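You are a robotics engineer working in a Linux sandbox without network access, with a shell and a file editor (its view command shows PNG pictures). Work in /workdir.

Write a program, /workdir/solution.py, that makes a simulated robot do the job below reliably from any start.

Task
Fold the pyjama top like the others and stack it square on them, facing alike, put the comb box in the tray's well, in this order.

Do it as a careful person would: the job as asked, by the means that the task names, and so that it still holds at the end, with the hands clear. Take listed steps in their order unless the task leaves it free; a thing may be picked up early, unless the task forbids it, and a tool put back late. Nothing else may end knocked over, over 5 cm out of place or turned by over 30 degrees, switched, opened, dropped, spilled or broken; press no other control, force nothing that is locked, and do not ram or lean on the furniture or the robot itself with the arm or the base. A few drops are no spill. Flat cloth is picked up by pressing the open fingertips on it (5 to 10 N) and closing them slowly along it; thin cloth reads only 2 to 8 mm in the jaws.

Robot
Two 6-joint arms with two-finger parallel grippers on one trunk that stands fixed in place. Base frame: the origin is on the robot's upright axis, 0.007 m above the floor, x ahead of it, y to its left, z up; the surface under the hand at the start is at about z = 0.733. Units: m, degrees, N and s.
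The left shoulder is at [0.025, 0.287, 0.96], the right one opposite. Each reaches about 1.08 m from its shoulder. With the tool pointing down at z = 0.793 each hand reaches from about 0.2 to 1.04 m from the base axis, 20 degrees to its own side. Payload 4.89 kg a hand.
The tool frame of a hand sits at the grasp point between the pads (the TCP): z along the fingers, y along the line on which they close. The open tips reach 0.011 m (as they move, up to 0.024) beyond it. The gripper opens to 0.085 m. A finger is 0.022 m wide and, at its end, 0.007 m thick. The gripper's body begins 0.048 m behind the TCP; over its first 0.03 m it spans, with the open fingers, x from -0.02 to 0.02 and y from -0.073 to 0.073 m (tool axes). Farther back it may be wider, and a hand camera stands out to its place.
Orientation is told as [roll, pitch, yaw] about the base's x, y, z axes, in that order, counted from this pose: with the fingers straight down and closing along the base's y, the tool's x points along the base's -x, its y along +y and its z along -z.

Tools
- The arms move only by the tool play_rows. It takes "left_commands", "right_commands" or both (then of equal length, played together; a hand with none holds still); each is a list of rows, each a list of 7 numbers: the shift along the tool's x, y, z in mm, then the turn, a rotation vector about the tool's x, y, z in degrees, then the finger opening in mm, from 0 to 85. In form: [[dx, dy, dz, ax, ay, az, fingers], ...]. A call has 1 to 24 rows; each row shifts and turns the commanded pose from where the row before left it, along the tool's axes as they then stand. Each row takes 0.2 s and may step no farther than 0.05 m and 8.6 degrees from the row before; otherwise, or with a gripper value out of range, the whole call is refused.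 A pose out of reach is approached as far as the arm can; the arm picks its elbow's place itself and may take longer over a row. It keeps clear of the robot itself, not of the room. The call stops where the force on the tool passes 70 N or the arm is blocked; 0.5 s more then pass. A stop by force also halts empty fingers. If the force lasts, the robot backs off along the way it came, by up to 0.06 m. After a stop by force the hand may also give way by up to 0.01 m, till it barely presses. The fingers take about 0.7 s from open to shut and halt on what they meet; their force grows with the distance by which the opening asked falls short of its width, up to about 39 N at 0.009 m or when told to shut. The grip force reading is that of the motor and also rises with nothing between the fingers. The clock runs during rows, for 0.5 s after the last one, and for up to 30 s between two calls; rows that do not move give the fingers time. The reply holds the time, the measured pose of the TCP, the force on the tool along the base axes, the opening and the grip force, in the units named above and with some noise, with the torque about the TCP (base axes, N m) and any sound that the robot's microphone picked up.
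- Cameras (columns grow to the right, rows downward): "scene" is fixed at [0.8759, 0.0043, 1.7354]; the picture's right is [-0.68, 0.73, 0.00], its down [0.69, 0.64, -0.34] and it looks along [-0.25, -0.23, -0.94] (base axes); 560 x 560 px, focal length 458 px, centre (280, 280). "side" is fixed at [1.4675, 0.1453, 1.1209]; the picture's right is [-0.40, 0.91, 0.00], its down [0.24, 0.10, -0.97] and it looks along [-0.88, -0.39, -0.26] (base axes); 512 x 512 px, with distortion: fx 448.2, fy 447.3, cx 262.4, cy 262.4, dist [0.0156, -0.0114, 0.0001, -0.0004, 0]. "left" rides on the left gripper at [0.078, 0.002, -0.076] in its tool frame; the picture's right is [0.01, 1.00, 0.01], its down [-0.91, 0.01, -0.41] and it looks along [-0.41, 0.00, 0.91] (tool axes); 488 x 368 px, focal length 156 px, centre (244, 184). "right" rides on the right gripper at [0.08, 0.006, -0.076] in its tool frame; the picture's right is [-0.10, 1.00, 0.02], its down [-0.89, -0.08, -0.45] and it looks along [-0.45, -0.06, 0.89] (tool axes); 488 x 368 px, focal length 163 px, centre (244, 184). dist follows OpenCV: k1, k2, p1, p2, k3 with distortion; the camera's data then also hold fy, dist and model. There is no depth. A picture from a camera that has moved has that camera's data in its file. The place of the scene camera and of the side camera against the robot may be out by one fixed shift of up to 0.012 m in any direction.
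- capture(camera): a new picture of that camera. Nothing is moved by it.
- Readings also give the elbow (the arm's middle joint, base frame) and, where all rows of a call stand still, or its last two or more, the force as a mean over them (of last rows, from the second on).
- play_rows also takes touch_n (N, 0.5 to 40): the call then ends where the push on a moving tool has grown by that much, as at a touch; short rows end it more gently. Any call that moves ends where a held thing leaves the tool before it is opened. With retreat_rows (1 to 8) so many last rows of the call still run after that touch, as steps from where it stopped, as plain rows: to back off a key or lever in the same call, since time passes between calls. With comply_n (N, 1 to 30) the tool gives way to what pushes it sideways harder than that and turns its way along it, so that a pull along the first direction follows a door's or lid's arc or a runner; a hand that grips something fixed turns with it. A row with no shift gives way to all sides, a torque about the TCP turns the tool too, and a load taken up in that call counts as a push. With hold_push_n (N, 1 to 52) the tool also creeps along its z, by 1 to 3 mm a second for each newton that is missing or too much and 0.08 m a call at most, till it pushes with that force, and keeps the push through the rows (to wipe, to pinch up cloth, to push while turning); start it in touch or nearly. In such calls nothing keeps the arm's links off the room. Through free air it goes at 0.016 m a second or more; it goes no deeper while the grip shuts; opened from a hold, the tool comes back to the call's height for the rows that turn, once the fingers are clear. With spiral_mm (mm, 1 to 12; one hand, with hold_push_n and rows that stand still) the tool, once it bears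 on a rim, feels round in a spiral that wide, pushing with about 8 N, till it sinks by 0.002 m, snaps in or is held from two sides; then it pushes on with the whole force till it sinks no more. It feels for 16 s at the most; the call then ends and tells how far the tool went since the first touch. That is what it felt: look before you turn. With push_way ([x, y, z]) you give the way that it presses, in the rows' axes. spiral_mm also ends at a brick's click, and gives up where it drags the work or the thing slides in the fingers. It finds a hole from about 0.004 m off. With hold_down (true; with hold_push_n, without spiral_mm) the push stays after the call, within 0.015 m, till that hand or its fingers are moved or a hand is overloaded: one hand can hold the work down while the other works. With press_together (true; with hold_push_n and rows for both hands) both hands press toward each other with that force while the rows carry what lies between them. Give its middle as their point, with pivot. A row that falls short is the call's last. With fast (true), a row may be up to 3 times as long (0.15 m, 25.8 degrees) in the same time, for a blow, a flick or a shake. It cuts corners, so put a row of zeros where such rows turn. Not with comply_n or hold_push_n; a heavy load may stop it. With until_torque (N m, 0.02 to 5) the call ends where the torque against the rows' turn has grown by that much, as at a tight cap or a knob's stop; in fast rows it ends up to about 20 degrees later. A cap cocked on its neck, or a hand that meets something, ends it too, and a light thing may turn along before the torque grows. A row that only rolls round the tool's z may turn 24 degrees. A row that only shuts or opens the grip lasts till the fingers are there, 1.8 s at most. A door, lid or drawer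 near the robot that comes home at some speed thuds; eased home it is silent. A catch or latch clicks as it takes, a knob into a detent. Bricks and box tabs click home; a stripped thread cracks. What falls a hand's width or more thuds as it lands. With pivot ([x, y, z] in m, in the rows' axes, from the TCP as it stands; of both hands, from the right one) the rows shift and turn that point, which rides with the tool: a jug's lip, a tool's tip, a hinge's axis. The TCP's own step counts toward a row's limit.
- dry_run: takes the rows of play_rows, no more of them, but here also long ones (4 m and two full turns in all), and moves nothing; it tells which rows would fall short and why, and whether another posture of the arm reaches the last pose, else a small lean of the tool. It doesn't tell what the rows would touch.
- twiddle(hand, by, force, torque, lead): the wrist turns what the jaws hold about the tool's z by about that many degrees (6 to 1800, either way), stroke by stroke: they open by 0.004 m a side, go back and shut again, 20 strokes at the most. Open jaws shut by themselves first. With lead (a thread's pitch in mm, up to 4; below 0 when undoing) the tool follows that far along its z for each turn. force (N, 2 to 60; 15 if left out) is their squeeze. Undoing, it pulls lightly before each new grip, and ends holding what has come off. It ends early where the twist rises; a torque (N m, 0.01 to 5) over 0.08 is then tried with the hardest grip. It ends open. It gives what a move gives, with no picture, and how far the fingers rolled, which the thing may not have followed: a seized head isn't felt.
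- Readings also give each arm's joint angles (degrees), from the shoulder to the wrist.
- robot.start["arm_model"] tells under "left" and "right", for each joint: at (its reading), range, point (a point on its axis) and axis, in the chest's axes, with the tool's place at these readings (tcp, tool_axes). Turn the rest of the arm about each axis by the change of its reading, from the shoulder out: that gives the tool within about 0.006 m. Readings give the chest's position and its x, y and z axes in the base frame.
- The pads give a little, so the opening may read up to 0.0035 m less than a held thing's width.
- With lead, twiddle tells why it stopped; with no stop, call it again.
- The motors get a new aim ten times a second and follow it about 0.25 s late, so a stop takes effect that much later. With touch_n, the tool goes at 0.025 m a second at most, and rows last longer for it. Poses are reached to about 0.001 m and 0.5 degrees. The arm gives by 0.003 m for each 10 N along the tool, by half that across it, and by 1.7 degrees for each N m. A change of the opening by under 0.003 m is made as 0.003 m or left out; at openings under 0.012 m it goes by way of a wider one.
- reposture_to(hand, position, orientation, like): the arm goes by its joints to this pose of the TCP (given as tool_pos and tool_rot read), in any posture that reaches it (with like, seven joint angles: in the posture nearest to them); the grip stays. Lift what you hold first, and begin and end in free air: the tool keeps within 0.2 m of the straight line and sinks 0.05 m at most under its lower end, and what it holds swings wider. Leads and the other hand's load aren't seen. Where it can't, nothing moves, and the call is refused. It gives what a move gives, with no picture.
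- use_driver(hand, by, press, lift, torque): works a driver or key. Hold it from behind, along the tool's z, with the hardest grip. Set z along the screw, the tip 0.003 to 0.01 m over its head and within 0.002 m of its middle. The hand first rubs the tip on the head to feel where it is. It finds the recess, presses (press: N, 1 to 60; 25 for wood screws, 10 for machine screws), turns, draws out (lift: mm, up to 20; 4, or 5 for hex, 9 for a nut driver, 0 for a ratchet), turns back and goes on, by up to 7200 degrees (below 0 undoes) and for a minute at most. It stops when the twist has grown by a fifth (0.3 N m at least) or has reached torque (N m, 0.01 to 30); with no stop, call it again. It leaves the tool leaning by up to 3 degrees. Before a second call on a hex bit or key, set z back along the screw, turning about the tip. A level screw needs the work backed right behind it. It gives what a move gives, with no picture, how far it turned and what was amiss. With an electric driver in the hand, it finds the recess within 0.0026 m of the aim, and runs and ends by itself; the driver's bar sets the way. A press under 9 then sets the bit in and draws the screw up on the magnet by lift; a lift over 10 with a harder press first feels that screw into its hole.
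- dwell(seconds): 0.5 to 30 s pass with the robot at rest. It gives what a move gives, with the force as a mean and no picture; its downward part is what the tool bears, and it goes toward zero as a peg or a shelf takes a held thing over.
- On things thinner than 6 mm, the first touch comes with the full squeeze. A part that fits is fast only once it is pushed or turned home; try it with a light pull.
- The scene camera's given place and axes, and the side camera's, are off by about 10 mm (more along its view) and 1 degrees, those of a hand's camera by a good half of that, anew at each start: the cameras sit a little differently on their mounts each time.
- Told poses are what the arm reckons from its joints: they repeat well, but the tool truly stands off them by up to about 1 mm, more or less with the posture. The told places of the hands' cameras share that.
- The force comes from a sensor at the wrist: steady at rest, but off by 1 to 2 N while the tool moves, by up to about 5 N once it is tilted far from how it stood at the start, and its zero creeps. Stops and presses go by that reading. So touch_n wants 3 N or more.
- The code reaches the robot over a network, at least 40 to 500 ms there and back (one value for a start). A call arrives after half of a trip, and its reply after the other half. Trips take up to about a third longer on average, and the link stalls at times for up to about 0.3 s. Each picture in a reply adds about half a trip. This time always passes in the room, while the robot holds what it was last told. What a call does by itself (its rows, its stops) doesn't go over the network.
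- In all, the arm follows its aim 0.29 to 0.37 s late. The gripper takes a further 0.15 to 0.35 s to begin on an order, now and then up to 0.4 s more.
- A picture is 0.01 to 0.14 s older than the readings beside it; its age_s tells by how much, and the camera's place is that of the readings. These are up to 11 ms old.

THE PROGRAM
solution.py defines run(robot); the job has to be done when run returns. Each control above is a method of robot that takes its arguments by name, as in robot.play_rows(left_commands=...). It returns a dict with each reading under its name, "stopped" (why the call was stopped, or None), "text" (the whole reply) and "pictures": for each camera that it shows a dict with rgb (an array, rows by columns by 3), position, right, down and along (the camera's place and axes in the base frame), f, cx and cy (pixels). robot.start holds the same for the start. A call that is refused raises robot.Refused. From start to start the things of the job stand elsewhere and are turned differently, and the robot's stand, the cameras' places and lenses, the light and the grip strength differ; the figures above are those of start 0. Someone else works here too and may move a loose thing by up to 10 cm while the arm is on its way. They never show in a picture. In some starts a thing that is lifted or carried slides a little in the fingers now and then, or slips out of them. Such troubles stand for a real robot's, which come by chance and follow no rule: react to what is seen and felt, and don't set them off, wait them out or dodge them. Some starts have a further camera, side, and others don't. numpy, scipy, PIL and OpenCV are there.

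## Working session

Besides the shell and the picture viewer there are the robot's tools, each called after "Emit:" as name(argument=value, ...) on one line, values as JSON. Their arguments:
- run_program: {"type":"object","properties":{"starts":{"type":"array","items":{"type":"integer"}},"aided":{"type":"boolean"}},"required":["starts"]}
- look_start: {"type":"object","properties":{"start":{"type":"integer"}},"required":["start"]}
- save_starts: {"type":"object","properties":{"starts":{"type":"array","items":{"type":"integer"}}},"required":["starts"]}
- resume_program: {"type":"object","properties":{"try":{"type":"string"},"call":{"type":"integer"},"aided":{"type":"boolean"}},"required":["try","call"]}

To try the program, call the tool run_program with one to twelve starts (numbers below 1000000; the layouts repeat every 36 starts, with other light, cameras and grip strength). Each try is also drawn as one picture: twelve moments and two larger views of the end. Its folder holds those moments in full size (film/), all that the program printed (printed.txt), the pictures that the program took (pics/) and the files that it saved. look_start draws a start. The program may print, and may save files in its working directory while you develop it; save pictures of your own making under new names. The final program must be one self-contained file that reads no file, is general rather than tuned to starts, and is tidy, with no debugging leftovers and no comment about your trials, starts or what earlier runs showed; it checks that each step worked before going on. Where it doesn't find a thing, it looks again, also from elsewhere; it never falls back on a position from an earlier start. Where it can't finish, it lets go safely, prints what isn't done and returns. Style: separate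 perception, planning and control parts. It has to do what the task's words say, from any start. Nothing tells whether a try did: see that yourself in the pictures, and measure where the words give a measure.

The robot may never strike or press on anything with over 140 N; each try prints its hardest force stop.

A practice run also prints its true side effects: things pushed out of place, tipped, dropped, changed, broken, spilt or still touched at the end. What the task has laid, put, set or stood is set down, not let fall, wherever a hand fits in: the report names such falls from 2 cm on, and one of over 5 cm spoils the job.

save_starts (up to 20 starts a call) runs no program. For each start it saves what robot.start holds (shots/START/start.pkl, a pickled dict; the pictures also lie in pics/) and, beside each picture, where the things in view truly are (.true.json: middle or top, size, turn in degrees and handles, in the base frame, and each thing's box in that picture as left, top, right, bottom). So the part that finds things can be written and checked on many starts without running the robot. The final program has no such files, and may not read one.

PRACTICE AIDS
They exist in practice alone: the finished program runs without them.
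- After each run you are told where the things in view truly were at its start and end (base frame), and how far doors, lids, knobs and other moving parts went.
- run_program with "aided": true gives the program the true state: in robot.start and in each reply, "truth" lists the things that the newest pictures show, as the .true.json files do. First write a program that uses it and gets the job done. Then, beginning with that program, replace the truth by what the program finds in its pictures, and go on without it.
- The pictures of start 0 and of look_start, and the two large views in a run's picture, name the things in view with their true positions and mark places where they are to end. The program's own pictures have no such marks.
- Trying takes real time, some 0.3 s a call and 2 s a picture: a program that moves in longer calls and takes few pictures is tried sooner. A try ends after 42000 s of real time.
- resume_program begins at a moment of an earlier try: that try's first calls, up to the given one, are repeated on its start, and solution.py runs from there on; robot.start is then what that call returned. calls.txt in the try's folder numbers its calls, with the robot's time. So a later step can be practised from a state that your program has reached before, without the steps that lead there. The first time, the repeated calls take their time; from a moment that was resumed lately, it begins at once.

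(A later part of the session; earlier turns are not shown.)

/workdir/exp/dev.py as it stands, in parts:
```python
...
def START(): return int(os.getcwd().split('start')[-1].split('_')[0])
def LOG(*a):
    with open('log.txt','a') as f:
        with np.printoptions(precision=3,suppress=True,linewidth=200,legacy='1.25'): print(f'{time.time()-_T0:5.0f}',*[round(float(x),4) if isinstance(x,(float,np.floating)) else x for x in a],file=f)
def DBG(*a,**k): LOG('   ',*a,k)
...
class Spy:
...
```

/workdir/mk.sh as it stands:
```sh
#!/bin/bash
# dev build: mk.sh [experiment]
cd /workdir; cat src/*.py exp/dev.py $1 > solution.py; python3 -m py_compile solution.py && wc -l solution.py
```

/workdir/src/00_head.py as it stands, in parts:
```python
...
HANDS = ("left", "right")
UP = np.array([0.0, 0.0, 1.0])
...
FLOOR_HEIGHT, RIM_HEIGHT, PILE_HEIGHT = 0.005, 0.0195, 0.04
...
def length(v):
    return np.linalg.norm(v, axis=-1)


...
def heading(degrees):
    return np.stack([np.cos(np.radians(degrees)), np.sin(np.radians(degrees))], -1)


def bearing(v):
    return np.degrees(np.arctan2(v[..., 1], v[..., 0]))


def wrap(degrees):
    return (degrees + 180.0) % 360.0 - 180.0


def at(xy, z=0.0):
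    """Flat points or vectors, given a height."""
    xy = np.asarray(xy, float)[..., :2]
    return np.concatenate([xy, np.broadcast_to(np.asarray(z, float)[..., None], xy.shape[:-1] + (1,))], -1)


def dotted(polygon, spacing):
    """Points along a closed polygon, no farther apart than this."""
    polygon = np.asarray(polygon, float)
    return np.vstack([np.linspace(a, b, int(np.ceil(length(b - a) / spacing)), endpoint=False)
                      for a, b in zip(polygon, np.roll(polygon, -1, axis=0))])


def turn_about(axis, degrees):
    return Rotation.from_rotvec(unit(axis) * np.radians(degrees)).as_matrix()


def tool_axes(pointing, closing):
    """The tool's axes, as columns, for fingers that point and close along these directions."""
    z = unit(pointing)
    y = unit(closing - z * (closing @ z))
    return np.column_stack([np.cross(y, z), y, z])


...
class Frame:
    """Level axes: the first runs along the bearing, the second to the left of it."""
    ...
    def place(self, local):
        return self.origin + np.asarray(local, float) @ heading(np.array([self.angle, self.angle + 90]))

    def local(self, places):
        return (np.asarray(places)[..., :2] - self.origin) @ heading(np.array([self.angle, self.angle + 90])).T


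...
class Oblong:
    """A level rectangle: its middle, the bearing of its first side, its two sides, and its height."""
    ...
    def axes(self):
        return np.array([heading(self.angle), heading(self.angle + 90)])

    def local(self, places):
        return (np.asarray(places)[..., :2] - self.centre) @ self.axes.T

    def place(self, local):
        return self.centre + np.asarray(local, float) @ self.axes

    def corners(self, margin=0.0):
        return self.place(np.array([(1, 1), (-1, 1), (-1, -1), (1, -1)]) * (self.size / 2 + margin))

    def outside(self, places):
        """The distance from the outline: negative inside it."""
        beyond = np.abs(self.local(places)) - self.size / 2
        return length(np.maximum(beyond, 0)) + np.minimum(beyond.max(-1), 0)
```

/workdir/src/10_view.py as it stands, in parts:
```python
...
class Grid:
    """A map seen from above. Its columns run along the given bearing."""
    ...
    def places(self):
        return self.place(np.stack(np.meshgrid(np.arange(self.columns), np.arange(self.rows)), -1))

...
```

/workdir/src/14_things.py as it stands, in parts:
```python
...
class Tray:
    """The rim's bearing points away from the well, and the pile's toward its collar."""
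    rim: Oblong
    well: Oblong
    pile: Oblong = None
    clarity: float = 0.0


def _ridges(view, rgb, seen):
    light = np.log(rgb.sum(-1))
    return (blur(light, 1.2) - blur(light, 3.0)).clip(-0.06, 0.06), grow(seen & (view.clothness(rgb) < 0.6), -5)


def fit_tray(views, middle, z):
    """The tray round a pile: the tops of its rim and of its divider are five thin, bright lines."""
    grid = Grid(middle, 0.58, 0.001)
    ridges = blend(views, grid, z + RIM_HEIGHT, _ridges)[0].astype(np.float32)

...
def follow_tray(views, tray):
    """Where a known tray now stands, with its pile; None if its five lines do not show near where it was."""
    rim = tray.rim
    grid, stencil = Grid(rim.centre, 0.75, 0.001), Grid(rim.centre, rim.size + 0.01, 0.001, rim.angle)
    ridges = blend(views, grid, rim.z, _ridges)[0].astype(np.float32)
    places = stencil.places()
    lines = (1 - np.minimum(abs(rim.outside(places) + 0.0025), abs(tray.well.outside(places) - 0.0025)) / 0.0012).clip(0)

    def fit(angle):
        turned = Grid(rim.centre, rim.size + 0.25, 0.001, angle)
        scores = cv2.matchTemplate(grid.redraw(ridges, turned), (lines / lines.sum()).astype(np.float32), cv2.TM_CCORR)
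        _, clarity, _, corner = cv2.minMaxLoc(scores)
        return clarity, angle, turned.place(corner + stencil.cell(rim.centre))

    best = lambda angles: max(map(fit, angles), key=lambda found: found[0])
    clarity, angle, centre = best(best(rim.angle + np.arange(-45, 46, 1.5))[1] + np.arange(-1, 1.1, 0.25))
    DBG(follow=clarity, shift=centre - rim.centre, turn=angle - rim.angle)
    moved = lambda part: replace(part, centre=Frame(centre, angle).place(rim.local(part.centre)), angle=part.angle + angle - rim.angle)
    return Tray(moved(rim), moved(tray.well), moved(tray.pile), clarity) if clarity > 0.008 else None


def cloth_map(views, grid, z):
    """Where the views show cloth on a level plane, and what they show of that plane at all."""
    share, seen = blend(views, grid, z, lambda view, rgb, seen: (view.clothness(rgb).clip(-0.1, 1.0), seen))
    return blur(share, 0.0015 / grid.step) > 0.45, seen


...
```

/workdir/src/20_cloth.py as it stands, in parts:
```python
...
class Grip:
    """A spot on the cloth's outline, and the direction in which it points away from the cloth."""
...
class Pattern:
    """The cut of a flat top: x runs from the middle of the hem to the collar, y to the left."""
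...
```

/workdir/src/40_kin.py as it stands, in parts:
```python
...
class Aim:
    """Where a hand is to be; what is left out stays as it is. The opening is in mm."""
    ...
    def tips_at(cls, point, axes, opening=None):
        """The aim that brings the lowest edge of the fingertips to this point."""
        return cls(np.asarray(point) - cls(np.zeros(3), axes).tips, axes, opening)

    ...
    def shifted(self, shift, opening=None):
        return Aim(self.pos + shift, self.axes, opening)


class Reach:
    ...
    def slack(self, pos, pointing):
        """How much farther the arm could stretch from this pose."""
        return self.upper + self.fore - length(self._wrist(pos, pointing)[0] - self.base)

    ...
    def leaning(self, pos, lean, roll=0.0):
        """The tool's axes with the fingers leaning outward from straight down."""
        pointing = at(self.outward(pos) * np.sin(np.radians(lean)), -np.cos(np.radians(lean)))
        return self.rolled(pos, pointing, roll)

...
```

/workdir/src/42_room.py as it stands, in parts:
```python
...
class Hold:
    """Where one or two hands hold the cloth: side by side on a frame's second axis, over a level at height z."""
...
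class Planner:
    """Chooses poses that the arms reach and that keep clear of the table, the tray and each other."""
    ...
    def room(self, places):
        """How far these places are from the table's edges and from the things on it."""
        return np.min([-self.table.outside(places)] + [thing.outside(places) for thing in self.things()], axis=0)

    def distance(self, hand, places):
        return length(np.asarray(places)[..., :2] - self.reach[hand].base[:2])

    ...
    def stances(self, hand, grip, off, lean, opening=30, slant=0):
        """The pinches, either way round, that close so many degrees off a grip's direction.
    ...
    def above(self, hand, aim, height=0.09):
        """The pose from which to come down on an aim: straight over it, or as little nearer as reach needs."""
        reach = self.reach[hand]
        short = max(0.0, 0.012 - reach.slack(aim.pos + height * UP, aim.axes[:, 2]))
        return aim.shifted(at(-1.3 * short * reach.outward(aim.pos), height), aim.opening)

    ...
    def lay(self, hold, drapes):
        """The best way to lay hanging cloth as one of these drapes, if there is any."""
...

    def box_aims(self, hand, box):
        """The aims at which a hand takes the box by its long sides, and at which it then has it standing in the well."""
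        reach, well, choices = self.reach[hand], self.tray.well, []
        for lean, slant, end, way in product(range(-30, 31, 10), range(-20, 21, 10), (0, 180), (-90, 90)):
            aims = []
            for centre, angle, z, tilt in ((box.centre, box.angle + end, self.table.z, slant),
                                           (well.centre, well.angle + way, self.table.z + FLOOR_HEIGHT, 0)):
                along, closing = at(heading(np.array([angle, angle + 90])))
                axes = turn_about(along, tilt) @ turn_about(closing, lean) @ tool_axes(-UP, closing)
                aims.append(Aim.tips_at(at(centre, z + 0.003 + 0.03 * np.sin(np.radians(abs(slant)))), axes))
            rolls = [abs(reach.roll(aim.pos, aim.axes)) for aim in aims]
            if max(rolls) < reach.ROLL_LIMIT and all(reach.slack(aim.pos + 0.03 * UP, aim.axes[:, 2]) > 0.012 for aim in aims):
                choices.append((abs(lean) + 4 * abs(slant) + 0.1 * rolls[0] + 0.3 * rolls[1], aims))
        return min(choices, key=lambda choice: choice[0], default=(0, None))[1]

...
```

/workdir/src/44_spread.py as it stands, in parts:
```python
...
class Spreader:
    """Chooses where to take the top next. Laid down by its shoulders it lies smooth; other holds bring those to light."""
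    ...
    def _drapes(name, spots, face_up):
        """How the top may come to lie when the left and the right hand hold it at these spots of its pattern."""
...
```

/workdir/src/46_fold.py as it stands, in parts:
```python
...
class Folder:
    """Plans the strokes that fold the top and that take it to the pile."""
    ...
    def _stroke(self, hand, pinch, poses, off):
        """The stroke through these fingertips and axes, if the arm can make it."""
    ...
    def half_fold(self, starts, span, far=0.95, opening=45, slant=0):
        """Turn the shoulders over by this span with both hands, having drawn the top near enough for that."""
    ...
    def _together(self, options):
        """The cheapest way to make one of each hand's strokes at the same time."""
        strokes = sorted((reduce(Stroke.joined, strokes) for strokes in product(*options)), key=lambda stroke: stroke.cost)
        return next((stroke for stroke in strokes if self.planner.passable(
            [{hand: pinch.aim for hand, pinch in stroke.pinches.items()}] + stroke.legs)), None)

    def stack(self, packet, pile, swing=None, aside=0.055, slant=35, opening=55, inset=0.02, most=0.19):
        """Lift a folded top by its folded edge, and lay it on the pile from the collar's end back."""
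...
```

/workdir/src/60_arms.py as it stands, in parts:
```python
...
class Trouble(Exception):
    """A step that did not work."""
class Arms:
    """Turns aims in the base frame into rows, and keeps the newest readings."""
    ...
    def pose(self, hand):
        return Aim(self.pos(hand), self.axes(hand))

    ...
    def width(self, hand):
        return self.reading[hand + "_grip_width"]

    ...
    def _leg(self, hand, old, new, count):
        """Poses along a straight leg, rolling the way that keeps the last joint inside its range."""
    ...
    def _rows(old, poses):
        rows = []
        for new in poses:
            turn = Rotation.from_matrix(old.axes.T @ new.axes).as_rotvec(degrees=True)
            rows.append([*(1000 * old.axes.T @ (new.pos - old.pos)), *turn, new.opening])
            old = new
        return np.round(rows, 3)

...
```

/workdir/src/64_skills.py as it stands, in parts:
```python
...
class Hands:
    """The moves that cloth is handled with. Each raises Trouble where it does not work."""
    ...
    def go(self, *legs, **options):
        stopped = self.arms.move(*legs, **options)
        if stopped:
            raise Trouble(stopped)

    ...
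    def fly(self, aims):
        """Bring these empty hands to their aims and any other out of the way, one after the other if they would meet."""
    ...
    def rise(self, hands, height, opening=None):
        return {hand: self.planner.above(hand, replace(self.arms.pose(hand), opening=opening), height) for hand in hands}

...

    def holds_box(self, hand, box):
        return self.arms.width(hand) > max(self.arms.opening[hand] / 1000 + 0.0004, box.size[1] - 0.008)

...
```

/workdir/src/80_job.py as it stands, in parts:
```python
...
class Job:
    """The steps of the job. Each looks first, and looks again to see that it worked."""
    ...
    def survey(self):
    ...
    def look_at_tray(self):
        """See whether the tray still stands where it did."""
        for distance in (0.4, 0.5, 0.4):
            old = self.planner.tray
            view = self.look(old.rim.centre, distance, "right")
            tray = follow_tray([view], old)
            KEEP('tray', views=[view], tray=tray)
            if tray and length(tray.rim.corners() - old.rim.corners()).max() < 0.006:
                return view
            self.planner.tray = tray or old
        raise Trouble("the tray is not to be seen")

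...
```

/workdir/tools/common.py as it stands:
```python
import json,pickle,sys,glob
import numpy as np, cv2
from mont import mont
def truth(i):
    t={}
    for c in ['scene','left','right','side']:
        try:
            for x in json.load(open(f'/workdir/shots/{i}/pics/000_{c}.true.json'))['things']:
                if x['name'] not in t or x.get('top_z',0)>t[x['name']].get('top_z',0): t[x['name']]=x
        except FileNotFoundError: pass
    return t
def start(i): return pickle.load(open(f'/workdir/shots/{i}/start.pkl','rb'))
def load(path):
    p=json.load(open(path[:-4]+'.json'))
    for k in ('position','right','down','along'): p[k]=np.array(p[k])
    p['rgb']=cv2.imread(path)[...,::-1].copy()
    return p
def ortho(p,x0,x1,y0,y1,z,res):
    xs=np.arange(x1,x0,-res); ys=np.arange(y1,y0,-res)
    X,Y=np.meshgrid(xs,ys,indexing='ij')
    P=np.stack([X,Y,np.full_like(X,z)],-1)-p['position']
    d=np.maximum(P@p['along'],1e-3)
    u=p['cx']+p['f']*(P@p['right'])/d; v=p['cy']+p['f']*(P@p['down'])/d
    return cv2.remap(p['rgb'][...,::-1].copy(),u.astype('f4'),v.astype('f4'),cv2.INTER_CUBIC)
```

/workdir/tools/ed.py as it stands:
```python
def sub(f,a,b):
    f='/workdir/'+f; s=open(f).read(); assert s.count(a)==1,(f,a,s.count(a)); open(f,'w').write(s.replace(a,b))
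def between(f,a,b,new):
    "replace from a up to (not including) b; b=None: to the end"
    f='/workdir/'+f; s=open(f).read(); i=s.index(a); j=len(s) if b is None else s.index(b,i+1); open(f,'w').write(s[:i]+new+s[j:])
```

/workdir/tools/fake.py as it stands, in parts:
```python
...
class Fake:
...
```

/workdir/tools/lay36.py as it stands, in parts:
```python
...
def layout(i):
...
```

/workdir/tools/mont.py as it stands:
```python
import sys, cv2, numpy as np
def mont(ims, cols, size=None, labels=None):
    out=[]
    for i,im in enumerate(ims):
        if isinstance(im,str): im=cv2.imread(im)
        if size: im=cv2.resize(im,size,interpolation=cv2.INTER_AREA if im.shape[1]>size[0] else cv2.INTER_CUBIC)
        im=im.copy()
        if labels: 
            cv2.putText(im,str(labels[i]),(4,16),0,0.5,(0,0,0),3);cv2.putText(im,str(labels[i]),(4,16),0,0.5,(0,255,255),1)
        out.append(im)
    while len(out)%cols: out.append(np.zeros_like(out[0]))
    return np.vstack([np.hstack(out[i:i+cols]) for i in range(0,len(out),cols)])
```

```bash
cd /workdir/tools && cat stage.py kv.py; cat fake.py | head -60; ls
```

```text
# stage.py runs [cols]: per try: flat top, strip, packet, pile (maps), as one row
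from lib import *
import lib,re
lib.DBG=lambda *a,**k:None
PAT=Pattern(); ims=[];lab=[]; per=int(sys.argv[2]) if len(sys.argv)>2 else 2; px=1880//(4*per)
def mp(v,c,size,ang,z,box=None):
    g=Grid(c,size,size/px,ang); im=bgr(v.plan(g,z)[0]*175/v.wood[1])
    if box is not None: poly(im,g,box,(0,255,255))
    return cv2.resize(up(im),(px,px))
for d in rundirs(sys.argv[1]):
    st=d.split('start')[1]; sv=sorted(glob.glob(f'/workdir/runs/*_start{st}/k01_survey.pkl'))[-1]; S=kept(sv); tab,tray=S['table'],S['tray']
    ev=re.findall(r'keep (\d+) (look|pile)| (fold|half|transfer) ',open(d+'/log.txt').read()); last=None; P={}; n=0
    for k,kind,e in ev:
        if kind=='look': last=int(k)
        if kind=='pile': P['pile']=int(k)
        if e and e not in P: P[e]=last
    fr=None
    for e in('fold','half','transfer','pile'):
        if P.get(e) is None: ims.append(np.zeros((px,px,3),'u1')); lab.append(st); continue
        k=kept(glob.glob(d+f'/k{P[e]:02d}_*')[0]); v=k['views'][-1]; t=top_truth(k); h=f" h{1000*(t['top_z']-tab.z):.0f}" if t else ''
        if e=='pile': p=k['pile']; ims.append(mp(v,p.centre,.3,p.angle,p.z+.012,p.corners()))
        else:
            s,_=find_top(k['views'],tab,tray); fr=fr or PAT.fits(s)[0].centred().frame
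            ims.append(mp(v,s.centre,.3,wrap(2*fr.angle)/2,tab.z+.014) if e=='transfer' else mp(v,fr.place((.19,0)),.46,wrap(2*fr.angle)/2,tab.z+.005,fr.place([(0,.075),(.38,.075),(.38,-.075),(0,-.075)])))
        lab.append(f"{st}.{P[e]}{h}")
cv2.imwrite('../view/a.png',mont(ims,4*per,None,lab))
# kv.py runs tags cols [first]: kept views, upright, cropped round their target
from lib import *
cols=int(sys.argv[3]); px=min(1880//cols,470); ims=[];lab=[]
for d in rundirs(sys.argv[1]):
    fs=[f for f in sorted(glob.glob(d+'/k*.pkl')) if f[:-4].split('_')[-1] in sys.argv[2].split(',')]
    for f in fs[int(sys.argv[4]) if len(sys.argv)>4 else 0:]:
        k=kept(f); v=k['views'][-1]; t=top_truth(k); c=np.array(t['centre']) if t else k.get('target')
        if c is None or f.endswith(('box.pkl','held.pkl','tray.pkl','done.pkl')): im=cv2.resize(v.rgb,(px,px))
        else:
            z=unit(c-v.pos); x=unit(np.cross(z,UP if abs(z[2])<.85 else (1,0,0))); y=np.cross(z,x); u=np.linspace(-.15,.15,px)
            im=cv2.remap(v.rgb,v.project(c+u[None,:,None]*x+u[:,None,None]*y).astype('f4'),None,cv2.INTER_CUBIC)
        ims.append(bgr(im*min(175/v.wood[1],1.6) if v.wood[1]<250 else im*1.2)); lab.append(d.split('runs/')[1].replace('start','')+'.'+f.split('/k')[-1][:-4])
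cv2.imwrite('../view/a.png',mont(ims,cols,None,lab))
# kinematic stand-in for the robot, to catch slips in the code before a run
from lib import *
import lib
S0=pickle.load(open('/workdir/shots/0/start.pkl','rb'))
class Fake:
    class Refused(Exception): pass
    def __init__(s):
        s.start=dict(S0); s.r=dict(S0,text='',stopped=None); s.rows=0; s.reach={h:Reach(S0['arm_model'][h],np.array(S0['chest position'])) for h in HANDS}; s.bad=[]
    def play_rows(s,**k):
        A={h:Aim(np.array(s.r[h+'_tool_pos']),Rotation.from_euler("xyz", s.r[h + "_tool_rot"], degrees=True).as_matrix() * [-1, 1, -1]) for h in HANDS}
        hs=[h for h in HANDS if h+'_commands' in k]; n=len(k[hs[0]+'_commands']); s.rows+=n
        for i in range(n):
            for h in hs:
                r=np.array(k[h+'_commands'][i]); a=A[h]
                if 'touch_n' in k and len(hs)==2: r[:6]*=17/n/max(length(r[:3]),1)
                A[h]=a=Aim(a.pos+a.axes@r[:3]/1000,a.axes@Rotation.from_rotvec(r[3:6],degrees=True).as_matrix())
                s.r[h+'_grip_width']=max(r[6]/1000,.002)
                if s.reach[h].slack(a.pos,a.axes[:,2])<0: s.bad.append(('reach',h,a.pos))
                if abs(s.reach[h].roll(a.pos,a.axes))>174: s.bad.append(('roll',h,a.pos))
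            (one, r1), (other, r2) = (s.reach[h].body(A[h]) for h in HANDS); d=(length(one[:, None] - other) - r1[:, None] - r2).min()
            if d<.02: s.bad.append(('meet',round(d,3),A['left'].pos,A['right'].pos))
        for h in HANDS: s.r[h+'_tool_pos']=A[h].pos.tolist(); s.r[h+'_tool_rot']=Rotation.from_matrix(A[h].axes*[-1,1,-1]).as_euler('xyz',degrees=True).tolist()
        return dict(s.r)
    def dwell(s,**k): return dict(s.r)
lib.SAY=lambda a:None
if __name__=='__main__':
    lib.DBG=lib.LOG=lambda *a,**k:None
    PAT=Pattern()
    for d in rundirs(sys.argv[1]):
        S=kept(glob.glob(d+'/k*_survey.pkl')[0]); tab,tray=S['table'],S['tray']
        for f in sorted(glob.glob(d+'/k*_look.pkl')):
            R=Fake(); arms=Arms(R); P=Planner(arms.reach,tab,tray); H=Hands(arms,P); t=time.time()
            s,_=find_top(kept(f)['views'],tab,tray); lie=PAT.fits(s)[0]; H.fly({'left':P.viewpoint('left',s.centre,.45)})
            hg=Spreader(P).choose(lie,None); t1=time.time(); w=H.hang_and_lay(hg); H.fly({'left':P.viewpoint('left',w.frame.place((.18,0)),.45)})
            print(f.split('start')[1][:6],'%.2f'%lie.score,hg.name,w.frame.origin,w.frame.angle,R.rows,'%.1f %.1f'%(t1-t,time.time()-t1),len(R.bad),R.bad[:1])
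c1.py
c2.py
c3.py
c4.py
c5.py
cal.pkl
calls.py
common.py
ed.py
f2.py
f3.py
f4.py
f5.py
fake.py
kv.py
lay36.py
lg.sh
lib.py
looks.py
mont.py
ortho.py
pics.py
pp.py
seq.sh
st1.py
st2.py
st3.py
st4.py
st5.py
stage.py
tab.py
tables.pkl
v1.py
```

```bash
cd /workdir/tools && python3 stage.py '019_*' && cat lib.py && python3 - <<'E'
import json,glob
f=sorted(glob.glob('/workdir/shots/22/pics/*.true.json'))
print(f); print(open(f[0]).read()[:3000])
E
```

```text
import glob,pickle,json,sys,time,os
import numpy as np, cv2
from mont import mont
from common import truth, load
np.set_printoptions(precision=3,suppress=True,linewidth=200)
def DBG(*a,**k): print(*a,k)
def LOG(*a): print(*a)
def SHOW(*a,**k): pass
for _f in sorted(glob.glob('/workdir/src/*.py')): exec(compile(open(_f).read(),_f,'exec'))
def survey(d):
    d='/workdir/runs/'+d; s=pickle.load(open(d+'/start.pkl','rb')); views=[];hands=[]
    for h in HANDS:
        R=Rotation.from_euler("xyz", s[h + "_tool_rot"], degrees=True).as_matrix() * [-1, 1, -1]; p=np.array(s[h+'_tool_pos'])
        v0=View(s['pictures'][h]); lp=v0.axes.T@(p-v0.pos); lR=v0.axes.T@R
        for f in sorted(glob.glob(d+f'/pics/*_{h}.png'))[:5]:
            v=View(load(f)); v.hide_fingers(v.pos+v.axes@lp,v.axes@lR,.085); views.append(v); hands.append(h)
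    return views,hands
def bgr(rgb): return np.ascontiguousarray(np.clip(rgb,0,255).astype('u1')[...,::-1])
def up(im): return np.ascontiguousarray(np.swapaxes(im,0,1)[::-1,::-1])
def poly(im,g,pts,c,closed=True): cv2.polylines(im,[np.round(16*g.cell(pts)).astype('i4')],closed,c,1,cv2.LINE_AA,4)
S10=[38,41,47,53,57,60,62,63,64,67]
def _obj(x):
    if isinstance(x,tuple):
        o=object.__new__(globals()[x[0]]); o.__dict__.update(x[1] if x[0]=='View' else _obj(x[1]))
        if x[0]=='View': o.rgb=o.rgb.astype('f4')
        return o
    if isinstance(x,list): return [_obj(y) for y in x]
    if isinstance(x,dict): return {k:_obj(v) for k,v in x.items()}
    return x
def kept(f): return _obj(pickle.load(open(f,'rb')))
def rundirs(p): return sorted([d for q in p.split(',') for d in glob.glob('/workdir/runs/'+q)],key=lambda d:(d.split('_')[0],int(d.split('start')[-1])))
def top_truth(k): return next((x for x in k.get('truth') or [] if x['name']=='blue pyjama top'),None)
def dot(im,g,p,c,r=3,t=-1): cv2.circle(im,tuple(np.round(g.cell(np.array(p))).astype(int).tolist()),r,c,t)
['/workdir/shots/22/pics/000_left.true.json', '/workdir/shots/22/pics/000_right.true.json', '/workdir/shots/22/pics/000_scene.true.json', '/workdir/shots/22/pics/000_side.true.json']
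{"time_s": 0.0, "things": [{"name": "blue pyjama top", "centre": [0.876, 0.088, 0.781], "corners": [[0.83, 0.18, 0.761], [0.774, 0.06, 0.75], [0.89, -0.03, 0.755], [0.971, 0.135, 0.756]], "top_z": 0.863, "own_corners": [[0.976, 0.102, 0.75], [0.887, 0.122, 0.748], [0.822, 0.171, 0.751], [0.892, -0.012, 0.748]], "lies_open": 0.23, "neck": [0.775, 0.066, 0.758], "box": [214, 214, 282, 281]}, {"name": "comb box", "centre": [0.847, -0.541, 0.756], "size": [0.115, 0.033, 0.019], "yaw": -68.0, "tilt": 0, "foot_top_z": [0.747, 0.766], "box": [34, 212, 74, 232]}, {"name": "tray's well", "top": [0.778, -0.259, 0.752], "size": [0.205, 0.062], "yaw": -98.0}]}
```

View /workdir/view/a.png

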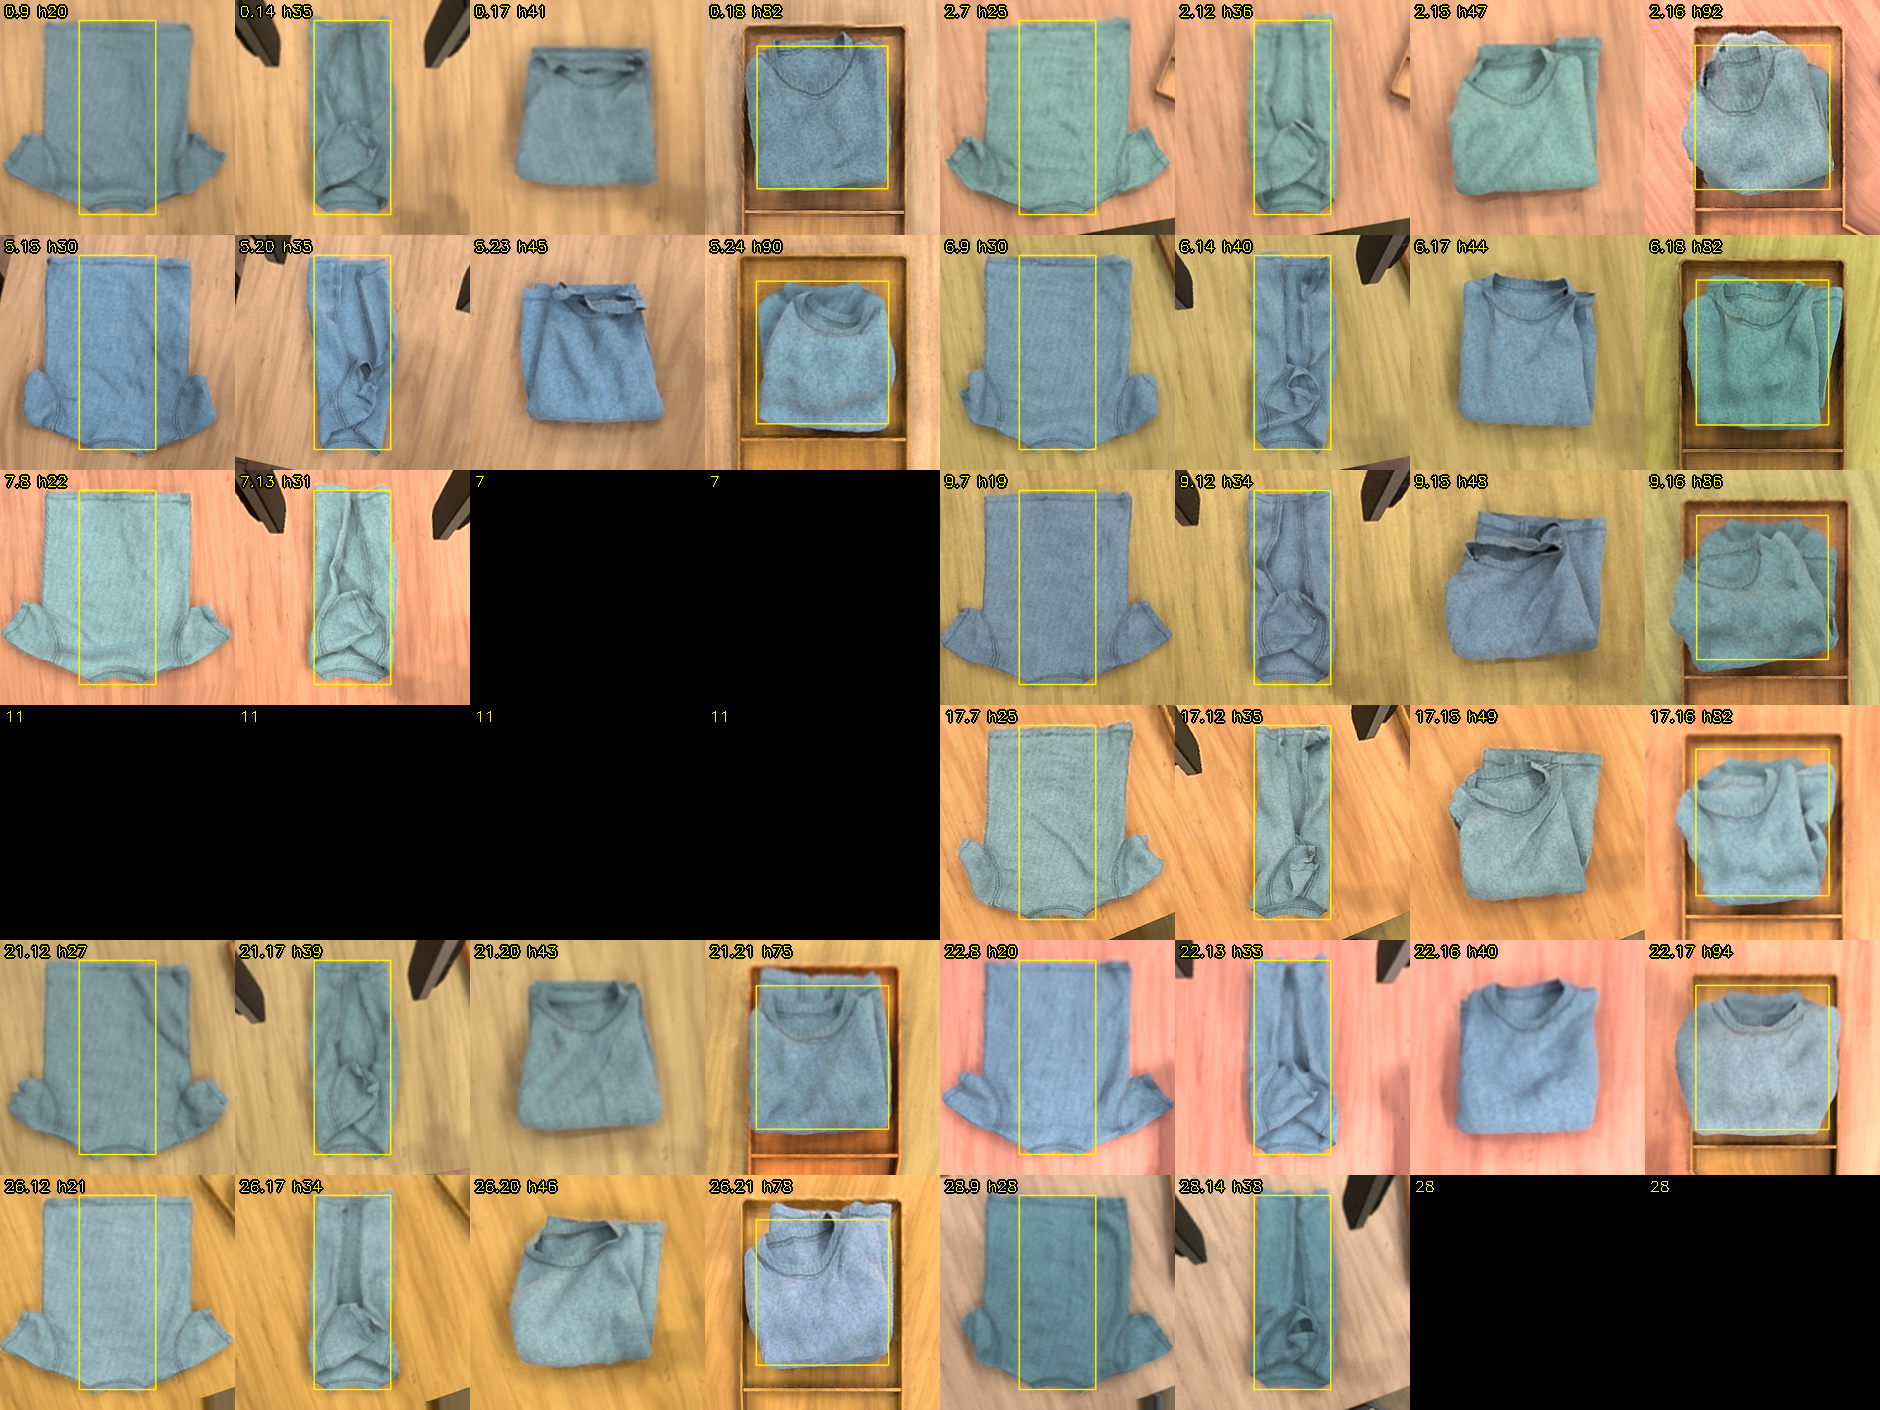

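```bash
cd /workdir/tools && python3 - <<'E'
from ed import *
between('src/46_fold.py','    def stack(self',None,'''    def stack(self, packet, pile, aside=0.055, slant=35, opening=55, inset=0.02, most=0.19):
        """Lift a folded top by its folded edge, and lay it on the pile from the collar's end back."""
        start, goal = (Frame(part.place((inset - packet.size[0] / 2, 0.0)), part.angle) for part in (packet, pile))
        between = Frame((start.origin + goal.origin) / 2, start.angle + wrap(goal.angle - start.angle) / 2)
        for run in np.arange(most, -0.001, -0.01):
            path = [(start, 0.0, self.z + 0.04, 0), (start, 0.02, self.z + 0.13, 0), (start, 0.03, pile.z + 0.2, 0),
                    (between, run / 2, pile.z + 0.21, 10)]
            path += [(goal, min(ahead, run), pile.z + height, tilt) for ahead, height, tilt in (
                (run, 0.21, 25), (run, 0.16, 25), (0.15, 0.12, 25), (0.1, 0.08, 25), (0.05, 0.045, 25), (0.015, 0.024, 20), (0.0, 0.012, 15))]
            options = [[stroke for lean in range(0, 46, 9)
                        for pinch in self.planner.stances(hand, Grip(start.place((-inset, side * aside)), -heading(start.angle)), 0,
                                                          side * lean, opening, slant)
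                        if (stroke := self._stroke(hand, pinch, [
                            (at(frame.place((ahead, side * aside)), z), turn_about(at(heading(frame.angle + 90)), -tilt)
                             @ turn_about(UP, frame.angle - start.angle) @ pinch.aim.axes) for frame, ahead, z, tilt in path],
                            -heading(goal.angle)))] for hand, side in zip(HANDS, (1, -1))]
            if stroke := self._together(options):
                DBG(run=run)
                return stroke
        DBG(run=0, options=list(map(len, options)))
        return None
''')
E
cat > f6.py <<'E'
from lay36 import *
lib.DBG=lib.LOG=lambda *a,**k:None; lib.PEEK=lambda h:None
def one(i):
    tab,tray,box=layout(i); R=Fake(); arms=Arms(R); P=Planner(arms.reach,tab,tray,box); H=Hands(arms,P); F=Folder(P); t=time.time(); D={}
    lib.DBG=lambda *a,**k:D.update(k)
    hold=Hold(Frame(np.zeros(2),0),.23,tab.z,0,{'left':-90,'right':90}); d=Spreader._drapes('last',(Pattern.SHOULDER,Pattern.SHOULDER*(1,-1)),True)
    L=P.lay(hold,d)
    fr=L.holds[-1].frame; f=Frame(fr.place((.32,0)),fr.angle+180); o='%s %d '%(fr.origin.round(2),fr.angle)
    h=F.half_fold(f.place([(.372,-.056),(.372,.056)]),-.375*heading(f.angle),.95,42,0); pk=Oblong(f.place((.09+D['drag'],0)),fr.angle,np.array([.19,.165]))
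    s=F.stack(pk,tray.pile); p=tray.pile
    return f"{i} {o} drag {D['drag']:.2f} {h is not None} run {D['run']:.2f} d {P.distance('left',p.place((-.075+D['run'],.055))):.3f} d15 {P.distance('left',p.place((.075,.055))):.3f} ang {p.angle:.0f} {p.centre.round(2)} gap {tray.rim.outside(dotted(pk.corners(),.02)).min():.2f} edge {-tab.outside(tray.rim.corners()).max():.2f} box {tray.rim.outside(dotted(box.corners(),.02)).min():.2f} {time.time()-t:.1f}"
from multiprocessing import Pool
print(*Pool().map(one,eval(sys.argv[1])),sep='\n')
E
python3 f6.py 'range(36)'
```

```text
0 [0.71 0.2 ] -10  drag 0.16 True run 0.14 d 1.092 d15 1.100 ang -5 [ 0.89 -0.25] gap 0.21 edge 0.11 box 0.07 3.0
1 [0.71 0.16] -10  drag 0.16 True run 0.11 d 1.091 d15 1.123 ang -2 [ 0.87 -0.32] gap 0.25 edge 0.11 box 0.08 4.0
2 [0.77 0.24] -20  drag 0.16 True run 0.05 d 1.083 d15 1.182 ang -42 [ 0.96 -0.22] gap 0.11 edge 0.12 box 0.05 7.1
3 [0.77 0.18] -15  drag 0.16 True run 0.06 d 1.084 d15 1.173 ang -28 [ 0.92 -0.28] gap 0.16 edge 0.11 box 0.05 5.6
4 [0.71 0.19] -10  drag 0.16 True run 0.17 d 1.095 d15 1.081 ang 12 [ 0.92 -0.22] gap 0.19 edge 0.10 box 0.09 1.4
5 [0.73 0.12] -10  drag 0.15 True run 0.08 d 1.090 d15 1.149 ang -12 [ 0.81 -0.4 ] gap 0.28 edge 0.09 box 0.09 5.3
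6 [0.72 0.26] -15  drag 0.16 True run 0.19 d 1.087 d15 1.056 ang 12 [ 0.93 -0.14] gap 0.17 edge 0.10 box 0.11 1.0
7 [0.71 0.18] -10  drag 0.16 True run 0.17 d 1.093 d15 1.077 ang 3 [ 0.88 -0.25] gap 0.21 edge 0.08 box 0.09 1.7
8 [0.68 0.23] -10  drag 0.16 True run 0.19 d 1.076 d15 1.043 ang 4 [ 0.89 -0.17] gap 0.18 edge 0.11 box 0.19 1.0
9 [0.69 0.21] -10  drag 0.16 True run 0.07 d 1.083 d15 1.159 ang -19 [ 0.92 -0.27] gap 0.19 edge 0.11 box 0.07 5.4
10 [0.68 0.19] -5  drag 0.16 True run 0.18 d 1.088 d15 1.066 ang 8 [ 0.87 -0.25] gap 0.24 edge 0.07 box 0.03 1.0
11 [0.73 0.14] -10  drag 0.16 True run 0.00 d 1.086 d15 1.221 ang -18 [ 0.87 -0.43] gap 0.30 edge 0.16 box 0.08 7.5
12 [0.66 0.3 ] -10  drag 0.16 True run 0.19 d 1.023 d15 0.992 ang 15 [ 0.9  -0.08] gap 0.17 edge 0.08 box 0.07 0.8
13 [0.67 0.28] -10  drag 0.16 True run 0.14 d 1.087 d15 1.096 ang 2 [ 0.98 -0.1 ] gap 0.16 edge 0.15 box 0.12 2.0
14 [0.71 0.24] -15  drag 0.16 True run 0.16 d 1.092 d15 1.084 ang 8 [ 0.94 -0.17] gap 0.19 edge 0.10 box 0.10 1.4
15 [0.71 0.09] -5  drag 0.13 True run 0.08 d 1.089 d15 1.147 ang -11 [ 0.81 -0.4 ] gap 0.27 edge 0.11 box 0.06 4.2
16 [0.74 0.09] -5  drag 0.16 True run 0.07 d 1.088 d15 1.157 ang -14 [ 0.81 -0.42] gap 0.27 edge 0.09 box 0.08 4.2
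17 [0.71 0.23] -15  drag 0.16 True run 0.10 d 1.087 d15 1.128 ang 5 [ 0.97 -0.2 ] gap 0.20 edge 0.13 box 0.10 3.0
18 [0.68 0.23] -10  drag 0.16 True run 0.19 d 1.087 d15 1.051 ang -4 [ 0.87 -0.18] gap 0.18 edge 0.06 box 0.05 0.7
19 [0.72 0.17] -10  drag 0.16 True run 0.12 d 1.094 d15 1.121 ang -17 [ 0.8  -0.36] gap 0.29 edge 0.05 box 0.07 2.4
20 [0.65 0.32] -10  drag 0.16 True run 0.19 d 1.058 d15 1.022 ang 4 [ 0.93 -0.05] gap 0.15 edge 0.12 box 0.13 0.7
21 [0.72 0.26] -15  drag 0.16 True run 0.19 d 1.082 d15 1.049 ang 6 [ 0.91 -0.14] gap 0.17 edge 0.09 box 0.13 0.7
22 [0.76 0.14] -10  drag 0.16 True run 0.06 d 1.092 d15 1.172 ang -8 [ 0.95 -0.28] gap 0.19 edge 0.15 box 0.10 4.9
23 [0.67 0.26] -10  drag 0.16 True run 0.18 d 1.072 d15 1.055 ang 31 [ 0.98 -0.12] gap 0.20 edge 0.11 box 0.05 1.0
24 [0.73 0.12] -10  drag 0.15 True run 0.09 d 1.088 d15 1.139 ang -15 [ 0.79 -0.41] gap 0.30 edge 0.07 box 0.05 3.4
25 [0.76 0.24] -20  drag 0.16 True run 0.15 d 1.090 d15 1.090 ang 0 [ 0.92 -0.2 ] gap 0.18 edge 0.06 box 0.06 1.6
26 [0.68 0.32] -15  drag 0.16 True run 0.19 d 1.028 d15 1.001 ang 24 [ 0.92 -0.09] gap 0.18 edge 0.08 box 0.13 0.6
27 [0.79 0.28] -25  drag 0.16 True run 0.09 d 1.085 d15 1.143 ang -47 [ 0.92 -0.2 ] gap 0.12 edge 0.08 box 0.07 3.2
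28 [0.63 0.36] -10  drag 0.16 True run 0.19 d 1.079 d15 1.041 ang -1 [ 0.96 -0.  ] gap 0.14 edge 0.13 box 0.06 0.7
29 [0.66 0.3 ] -15  drag 0.16 True run 0.19 d 1.057 d15 1.018 ang -13 [ 0.86 -0.13] gap 0.17 edge 0.03 box 0.11 0.7
30 [0.7  0.25] -15  drag 0.16 True run 0.17 d 1.089 d15 1.071 ang -3 [ 0.92 -0.15] gap 0.16 edge 0.08 box 0.11 1.2
31 [0.61 0.38] -10  drag 0.16 True run 0.19 d 1.004 d15 0.968 ang 3 [0.89 0.  ] gap 0.15 edge 0.06 box 0.12 0.6
32 [0.66 0.34] -15  drag 0.16 True run 0.19 d 1.075 d15 1.036 ang -11 [ 0.91 -0.07] gap 0.15 edge 0.09 box 0.04 0.8
33 [0.67 0.23] -10  drag 0.16 True run 0.19 d 1.070 d15 1.038 ang 7 [ 0.88 -0.17] gap 0.17 edge 0.09 box 0.09 0.6
34 [0.65 0.27] -5  drag 0.16 True run 0.19 d 1.047 d15 1.020 ang 22 [ 0.93 -0.1 ] gap 0.17 edge 0.10 box 0.05 0.7
35 [0.66 0.33] -15  drag 0.16 True run 0.19 d 1.004 d15 0.970 ang 8 [ 0.87 -0.07] gap 0.17 edge 0.06 box 0.10 0.6
```

```bash
cd /workdir/tools && python3 - <<'E'
from ed import *
sub('src/14_things.py','''    clarity: float = 0.0

''','''    clarity: float = 0.0

    def moved(self, centre, angle):
        """This tray with its rim at another place and bearing."""
        move = lambda part: replace(part, centre=Frame(centre, angle).place(self.rim.local(part.centre)),
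                                    angle=part.angle + angle - self.rim.angle)
        return Tray(move(self.rim), move(self.well), move(self.pile), self.clarity)

    def shift_from(self, other):
        return length(self.rim.corners() - other.rim.corners()).max()

''')
between('src/14_things.py','    moved = lambda part','\n\ndef cloth_map','''    return tray.moved(centre, angle) if clarity > 0.008 else None
''')
sub('src/80_job.py','length(tray.rim.corners() - old.rim.corners()).max() < 0.006','tray.shift_from(old) < 0.006')
sub('src/42_room.py','''    def box_aims(''','''    def tray_within(self, spot, reach, packet):
        """The tray, slid as little as brings a spot of it within this reach of the left arm, or as near as there is room."""
        rim, choices = self.tray.rim, []
        outline, centres = dotted(rim.corners(), 0.03), Grid(rim.centre, 0.415, 0.01).places().reshape(-1, 1, 2)
        for angle in rim.angle + np.arange(-20, 21, 5):
            moved = Frame(centres, angle).place(rim.local(np.vstack([outline, spot])))
            cramped = np.sum([(least - room).clip(0).max(1) for least, room in (
                (0.01, -self.table.outside(moved)), (0.06, packet.outside(moved)), (0.02, self.box.outside(moved)))], axis=0)
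            cost = length(moved[:, :-1] - outline).max(1) + 5 * (self.distance("left", moved[:, -1]) - reach).clip(0) + 30 * cramped
            choices.append((cost.min(), self.tray.moved(centres[np.argmin(cost), 0], angle)))
        return min(choices, key=lambda choice: choice[0])[1]

    def tray_aims(self, hand, goal):
        """The aims at which a hand has the tray by the well's outer wall, as it stands and as it is to stand."""
        reach, choices = self.reach[hand], []
        for lean, side in product(range(-30, 31, 10), (1, -1)):
            aims = [Aim.tips_at(at(rim.place((0.0025 - rim.size[0] / 2, 0.03)), self.table.z + FLOOR_HEIGHT + 0.003),
                                turn_about(at(heading(rim.angle)), lean) @ tool_axes(-UP, side * at(heading(rim.angle))))
                    for rim in (self.tray.rim, goal.rim)]
            roll = max(abs(reach.roll(aim.pos, aim.axes)) for aim in aims)
            if roll < reach.ROLL_LIMIT and all(reach.slack(aim.pos + 0.03 * UP, aim.axes[:, 2]) > 0.012 for aim in aims):
                choices.append((abs(lean) + 0.05 * roll, aims))
        return min(choices, key=lambda choice: choice[0], default=(0, None))[1]

    def box_aims(''')
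sub('src/64_skills.py','''    def holds_box(''','''    def slide(self, hand, take, put):
        """Take a thin wall between the fingers, slide it along the table, and let go."""
        self.fly({hand: self.planner.above(hand, replace(take, opening=32))})
        self.go({hand: take.shifted(0.016 * UP)})
        self.go({hand: take}, touch_n=8)
        self.go({hand: Aim(opening=0), "rows": 4}, {hand: Aim(), "rows": 2})
        if not 0.0008 < self.arms.width(hand) < 0.009:
            raise Trouble("the fingers missed the tray's rim")
        self.go({hand: put, "rows": 3 + int(length(put.pos - take.pos) / 0.015)})
        self.go({hand: Aim(opening=24), "rows": 2}, {hand: Aim(), "rows": 3}, self.rise([hand], 0.1))

    def holds_box(''')
E
cat > ../exp/e17.py <<'E'

def run(robot):
    job=Job(Spy(robot)); n=START(); H=None
    p=job.survey(); H=job.hands; P=job.planner; A=job.arms
    job.look_at_tray(); home=P.tray
    pk=Oblong(p,0,np.array([.2,.2]))
    goal=P.tray_within(home.pile.place((.095,.055)),1.08,pk); LOG('goal',home.rim,goal.rim)
    for g in(goal,home):
        H.slide('right',*P.tray_aims('right',g)); P.tray=g; job.look_at_tray(); LOG('now',P.tray.rim); print(P.tray.rim.centre-g.rim.centre,P.tray.rim.angle-g.rim.angle)
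    if n==11:
      H.fly({'left':Aim(np.array([.45,.75,1.05]),A.reach['left'].leaning(np.array([.45,.75,1]),0))})
      for y in(.15,.3,.42):
        for lean in(0,18,36):
          for sg in(1,-1):
            ax=turn_about((1,0,0),lean)@tool_axes(-UP,np.array([sg,0,0.])); now=replace(A.pose('right'),opening=0)
            xs=np.arange(.55,.2,-.02); poses=[Aim.tips_at((x,y,job.table.z+.02),ax,0) for x in xs]
            if abs(A.reach['right'].roll(poses[0].pos,ax))>168: continue
            r=robot.dry_run(right_commands=A._rows(now,A._leg('right',now,poses[0],5)+poses[1:]).tolist()); LOG(y,lean,sg,ax[:,2],r['text'][:230])
E
cd .. && ./mk.sh exp/e17.py
```

```text
1788 solution.py
```

Emit:
run_program(starts=[11,2,22,5])

```text
start 11: the program ran to its end; ended at 60 s after 51 calls; force stops 0; side effects: none; picture: runs/023_start11/film.png
truly, at the start (base frame, m): blue pyjama top middle [0.774, -0.117, 0.774], its own corners (two of the hem, then the upper outer ends) [[0.717, -0.186, 0.748], [0.775, -0.142, 0.747], [0.84, -0.186, 0.746], [0.719, -0.066, 0.746]], the middle of its top edge [0.866, -0.069, 0.759], 21% lying open; comb box middle [0.717, -0.652, 0.754], turned -77.0 degrees; tray's well top [0.712, -0.378, 0.75], turned -108.0 degrees
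truly, at the end (base frame, m): blue pyjama top middle [0.774, -0.117, 0.774], its own corners (two of the hem, then the upper outer ends) [[0.717, -0.186, 0.748], [0.775, -0.142, 0.747], [0.84, -0.186, 0.746], [0.719, -0.066, 0.746]], the middle of its top edge [0.866, -0.069, 0.759], 21% lying open; comb box middle [0.717, -0.652, 0.754], turned -77.0 degrees; tray's well top [0.712, -0.377, 0.75], turned -108.0 degrees; bamboo tray middle [0.831, -0.416, 0.755], turned -108.0 degrees; folded pyjama top middle [0.861, -0.422, 0.779]; folded pyjama top middle [0.863, -0.426, 0.759]
[0. 0.] 0.0
[0. 0.] 0.0

start 2: the program ran to its end; ended at 57 s after 32 calls; force stops 0; side effects: none; picture: runs/023_start2/film.png
truly, at the start (base frame, m): blue pyjama top middle [0.793, 0.105, 0.762], its own corners (two of the hem, then the upper outer ends) [[0.705, 0.119, 0.732], [0.743, 0.079, 0.732], [0.854, 0.147, 0.732], [0.707, 0.177, 0.732]], the middle of its top edge [0.807, 0.185, 0.738], 23% lying open; comb box middle [0.867, -0.437, 0.74], turned -111.0 degrees; tray's well top [0.828, -0.105, 0.735], turned -132.0 degrees; bamboo tray middle [0.926, -0.193, 0.74], turned -132.0 degrees; folded pyjama top middle [0.951, -0.213, 0.764]
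truly, at the end (base frame, m): blue pyjama top middle [0.793, 0.105, 0.762], its own corners (two of the hem, then the upper outer ends) [[0.705, 0.119, 0.732], [0.743, 0.079, 0.732], [0.854, 0.147, 0.732], [0.707, 0.177, 0.732]], the middle of its top edge [0.807, 0.185, 0.738], 23% lying open; comb box middle [0.867, -0.437, 0.74], turned -111.0 degrees; tray's well top [0.828, -0.105, 0.735], turned -132.0 degrees; folded pyjama top middle [0.951, -0.213, 0.764]; folded pyjama top middle [0.952, -0.217, 0.745]; bamboo tray middle [0.925, -0.194, 0.74], turned -132.0 degrees
[0. 0.] 0.0
[0. 0.] 0.0

start 22: the program ran to its end; ended at 52 s after 32 calls; force stops 0; side effects: none; picture: runs/023_start22/film.png
truly, at the start (base frame, m): blue pyjama top middle [0.876, 0.088, 0.781], its own corners (two of the hem, then the upper outer ends) [[0.976, 0.102, 0.75], [0.887, 0.122, 0.748], [0.822, 0.171, 0.751], [0.892, -0.012, 0.748]], the middle of its top edge [0.775, 0.066, 0.758], 23% lying open; comb box middle [0.847, -0.541, 0.756], turned -68.0 degrees; tray's well top [0.778, -0.259, 0.752], turned -98.0 degrees
truly, at the end (base frame, m): blue pyjama top middle [0.876, 0.088, 0.781], its own corners (two of the hem, then the upper outer ends) [[0.976, 0.102, 0.75], [0.887, 0.122, 0.748], [0.822, 0.171, 0.751], [0.892, -0.012, 0.748]], the middle of its top edge [0.775, 0.066, 0.758], 23% lying open; comb box middle [0.847, -0.541, 0.756], turned -68.0 degrees; tray's well top [0.778, -0.259, 0.752], turned -98.0 degrees; folded pyjama top middle [0.933, -0.279, 0.781]; folded pyjama top middle [0.936, -0.282, 0.761]; bamboo tray middle [0.903, -0.277, 0.756], turned -98.0 degrees
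[0. 0.] 0.0
[0. 0.] 0.0

start 5: the program ran to its end; ended at 64 s after 34 calls; force stops 0; side effects: none; picture: runs/023_start5/film.png
truly, at the start (base frame, m): blue pyjama top middle [0.751, -0.108, 0.767], its own corners (two of the hem, then the upper outer ends) [[0.794, -0.021, 0.748], [0.708, -0.119, 0.757], [0.692, -0.069, 0.774], [0.765, -0.17, 0.743]], the middle of its top edge [0.636, -0.157, 0.752], 21% lying open; comb box middle [0.729, -0.665, 0.751], turned -112.0 degrees; tray's well top [0.647, -0.368, 0.747], turned -102.0 degrees; bamboo tray middle [0.776, -0.397, 0.752], turned -102.0 degrees; folded pyjama top middle [0.808, -0.402, 0.776]; folded pyjama top middle [0.811, -0.405, 0.756]
truly, at the end (base frame, m): blue pyjama top middle [0.751, -0.108, 0.767], its own corners (two of the hem, then the upper outer ends) [[0.794, -0.021, 0.748], [0.708, -0.119, 0.757], [0.692, -0.069, 0.774], [0.765, -0.17, 0.743]], the middle of its top edge [0.636, -0.157, 0.752], 21% lying open; comb box middle [0.729, -0.665, 0.751], turned -112.0 degrees; tray's well top [0.649, -0.366, 0.747], turned -101.0 degrees; folded pyjama top middle [0.809, -0.397, 0.776]; folded pyjama top middle [0.812, -0.4, 0.756]; bamboo tray middle [0.778, -0.391, 0.752], turned -101.0 degrees
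[0. 0.] 0.0
[0.00212648 0.00569895] 1.5
```

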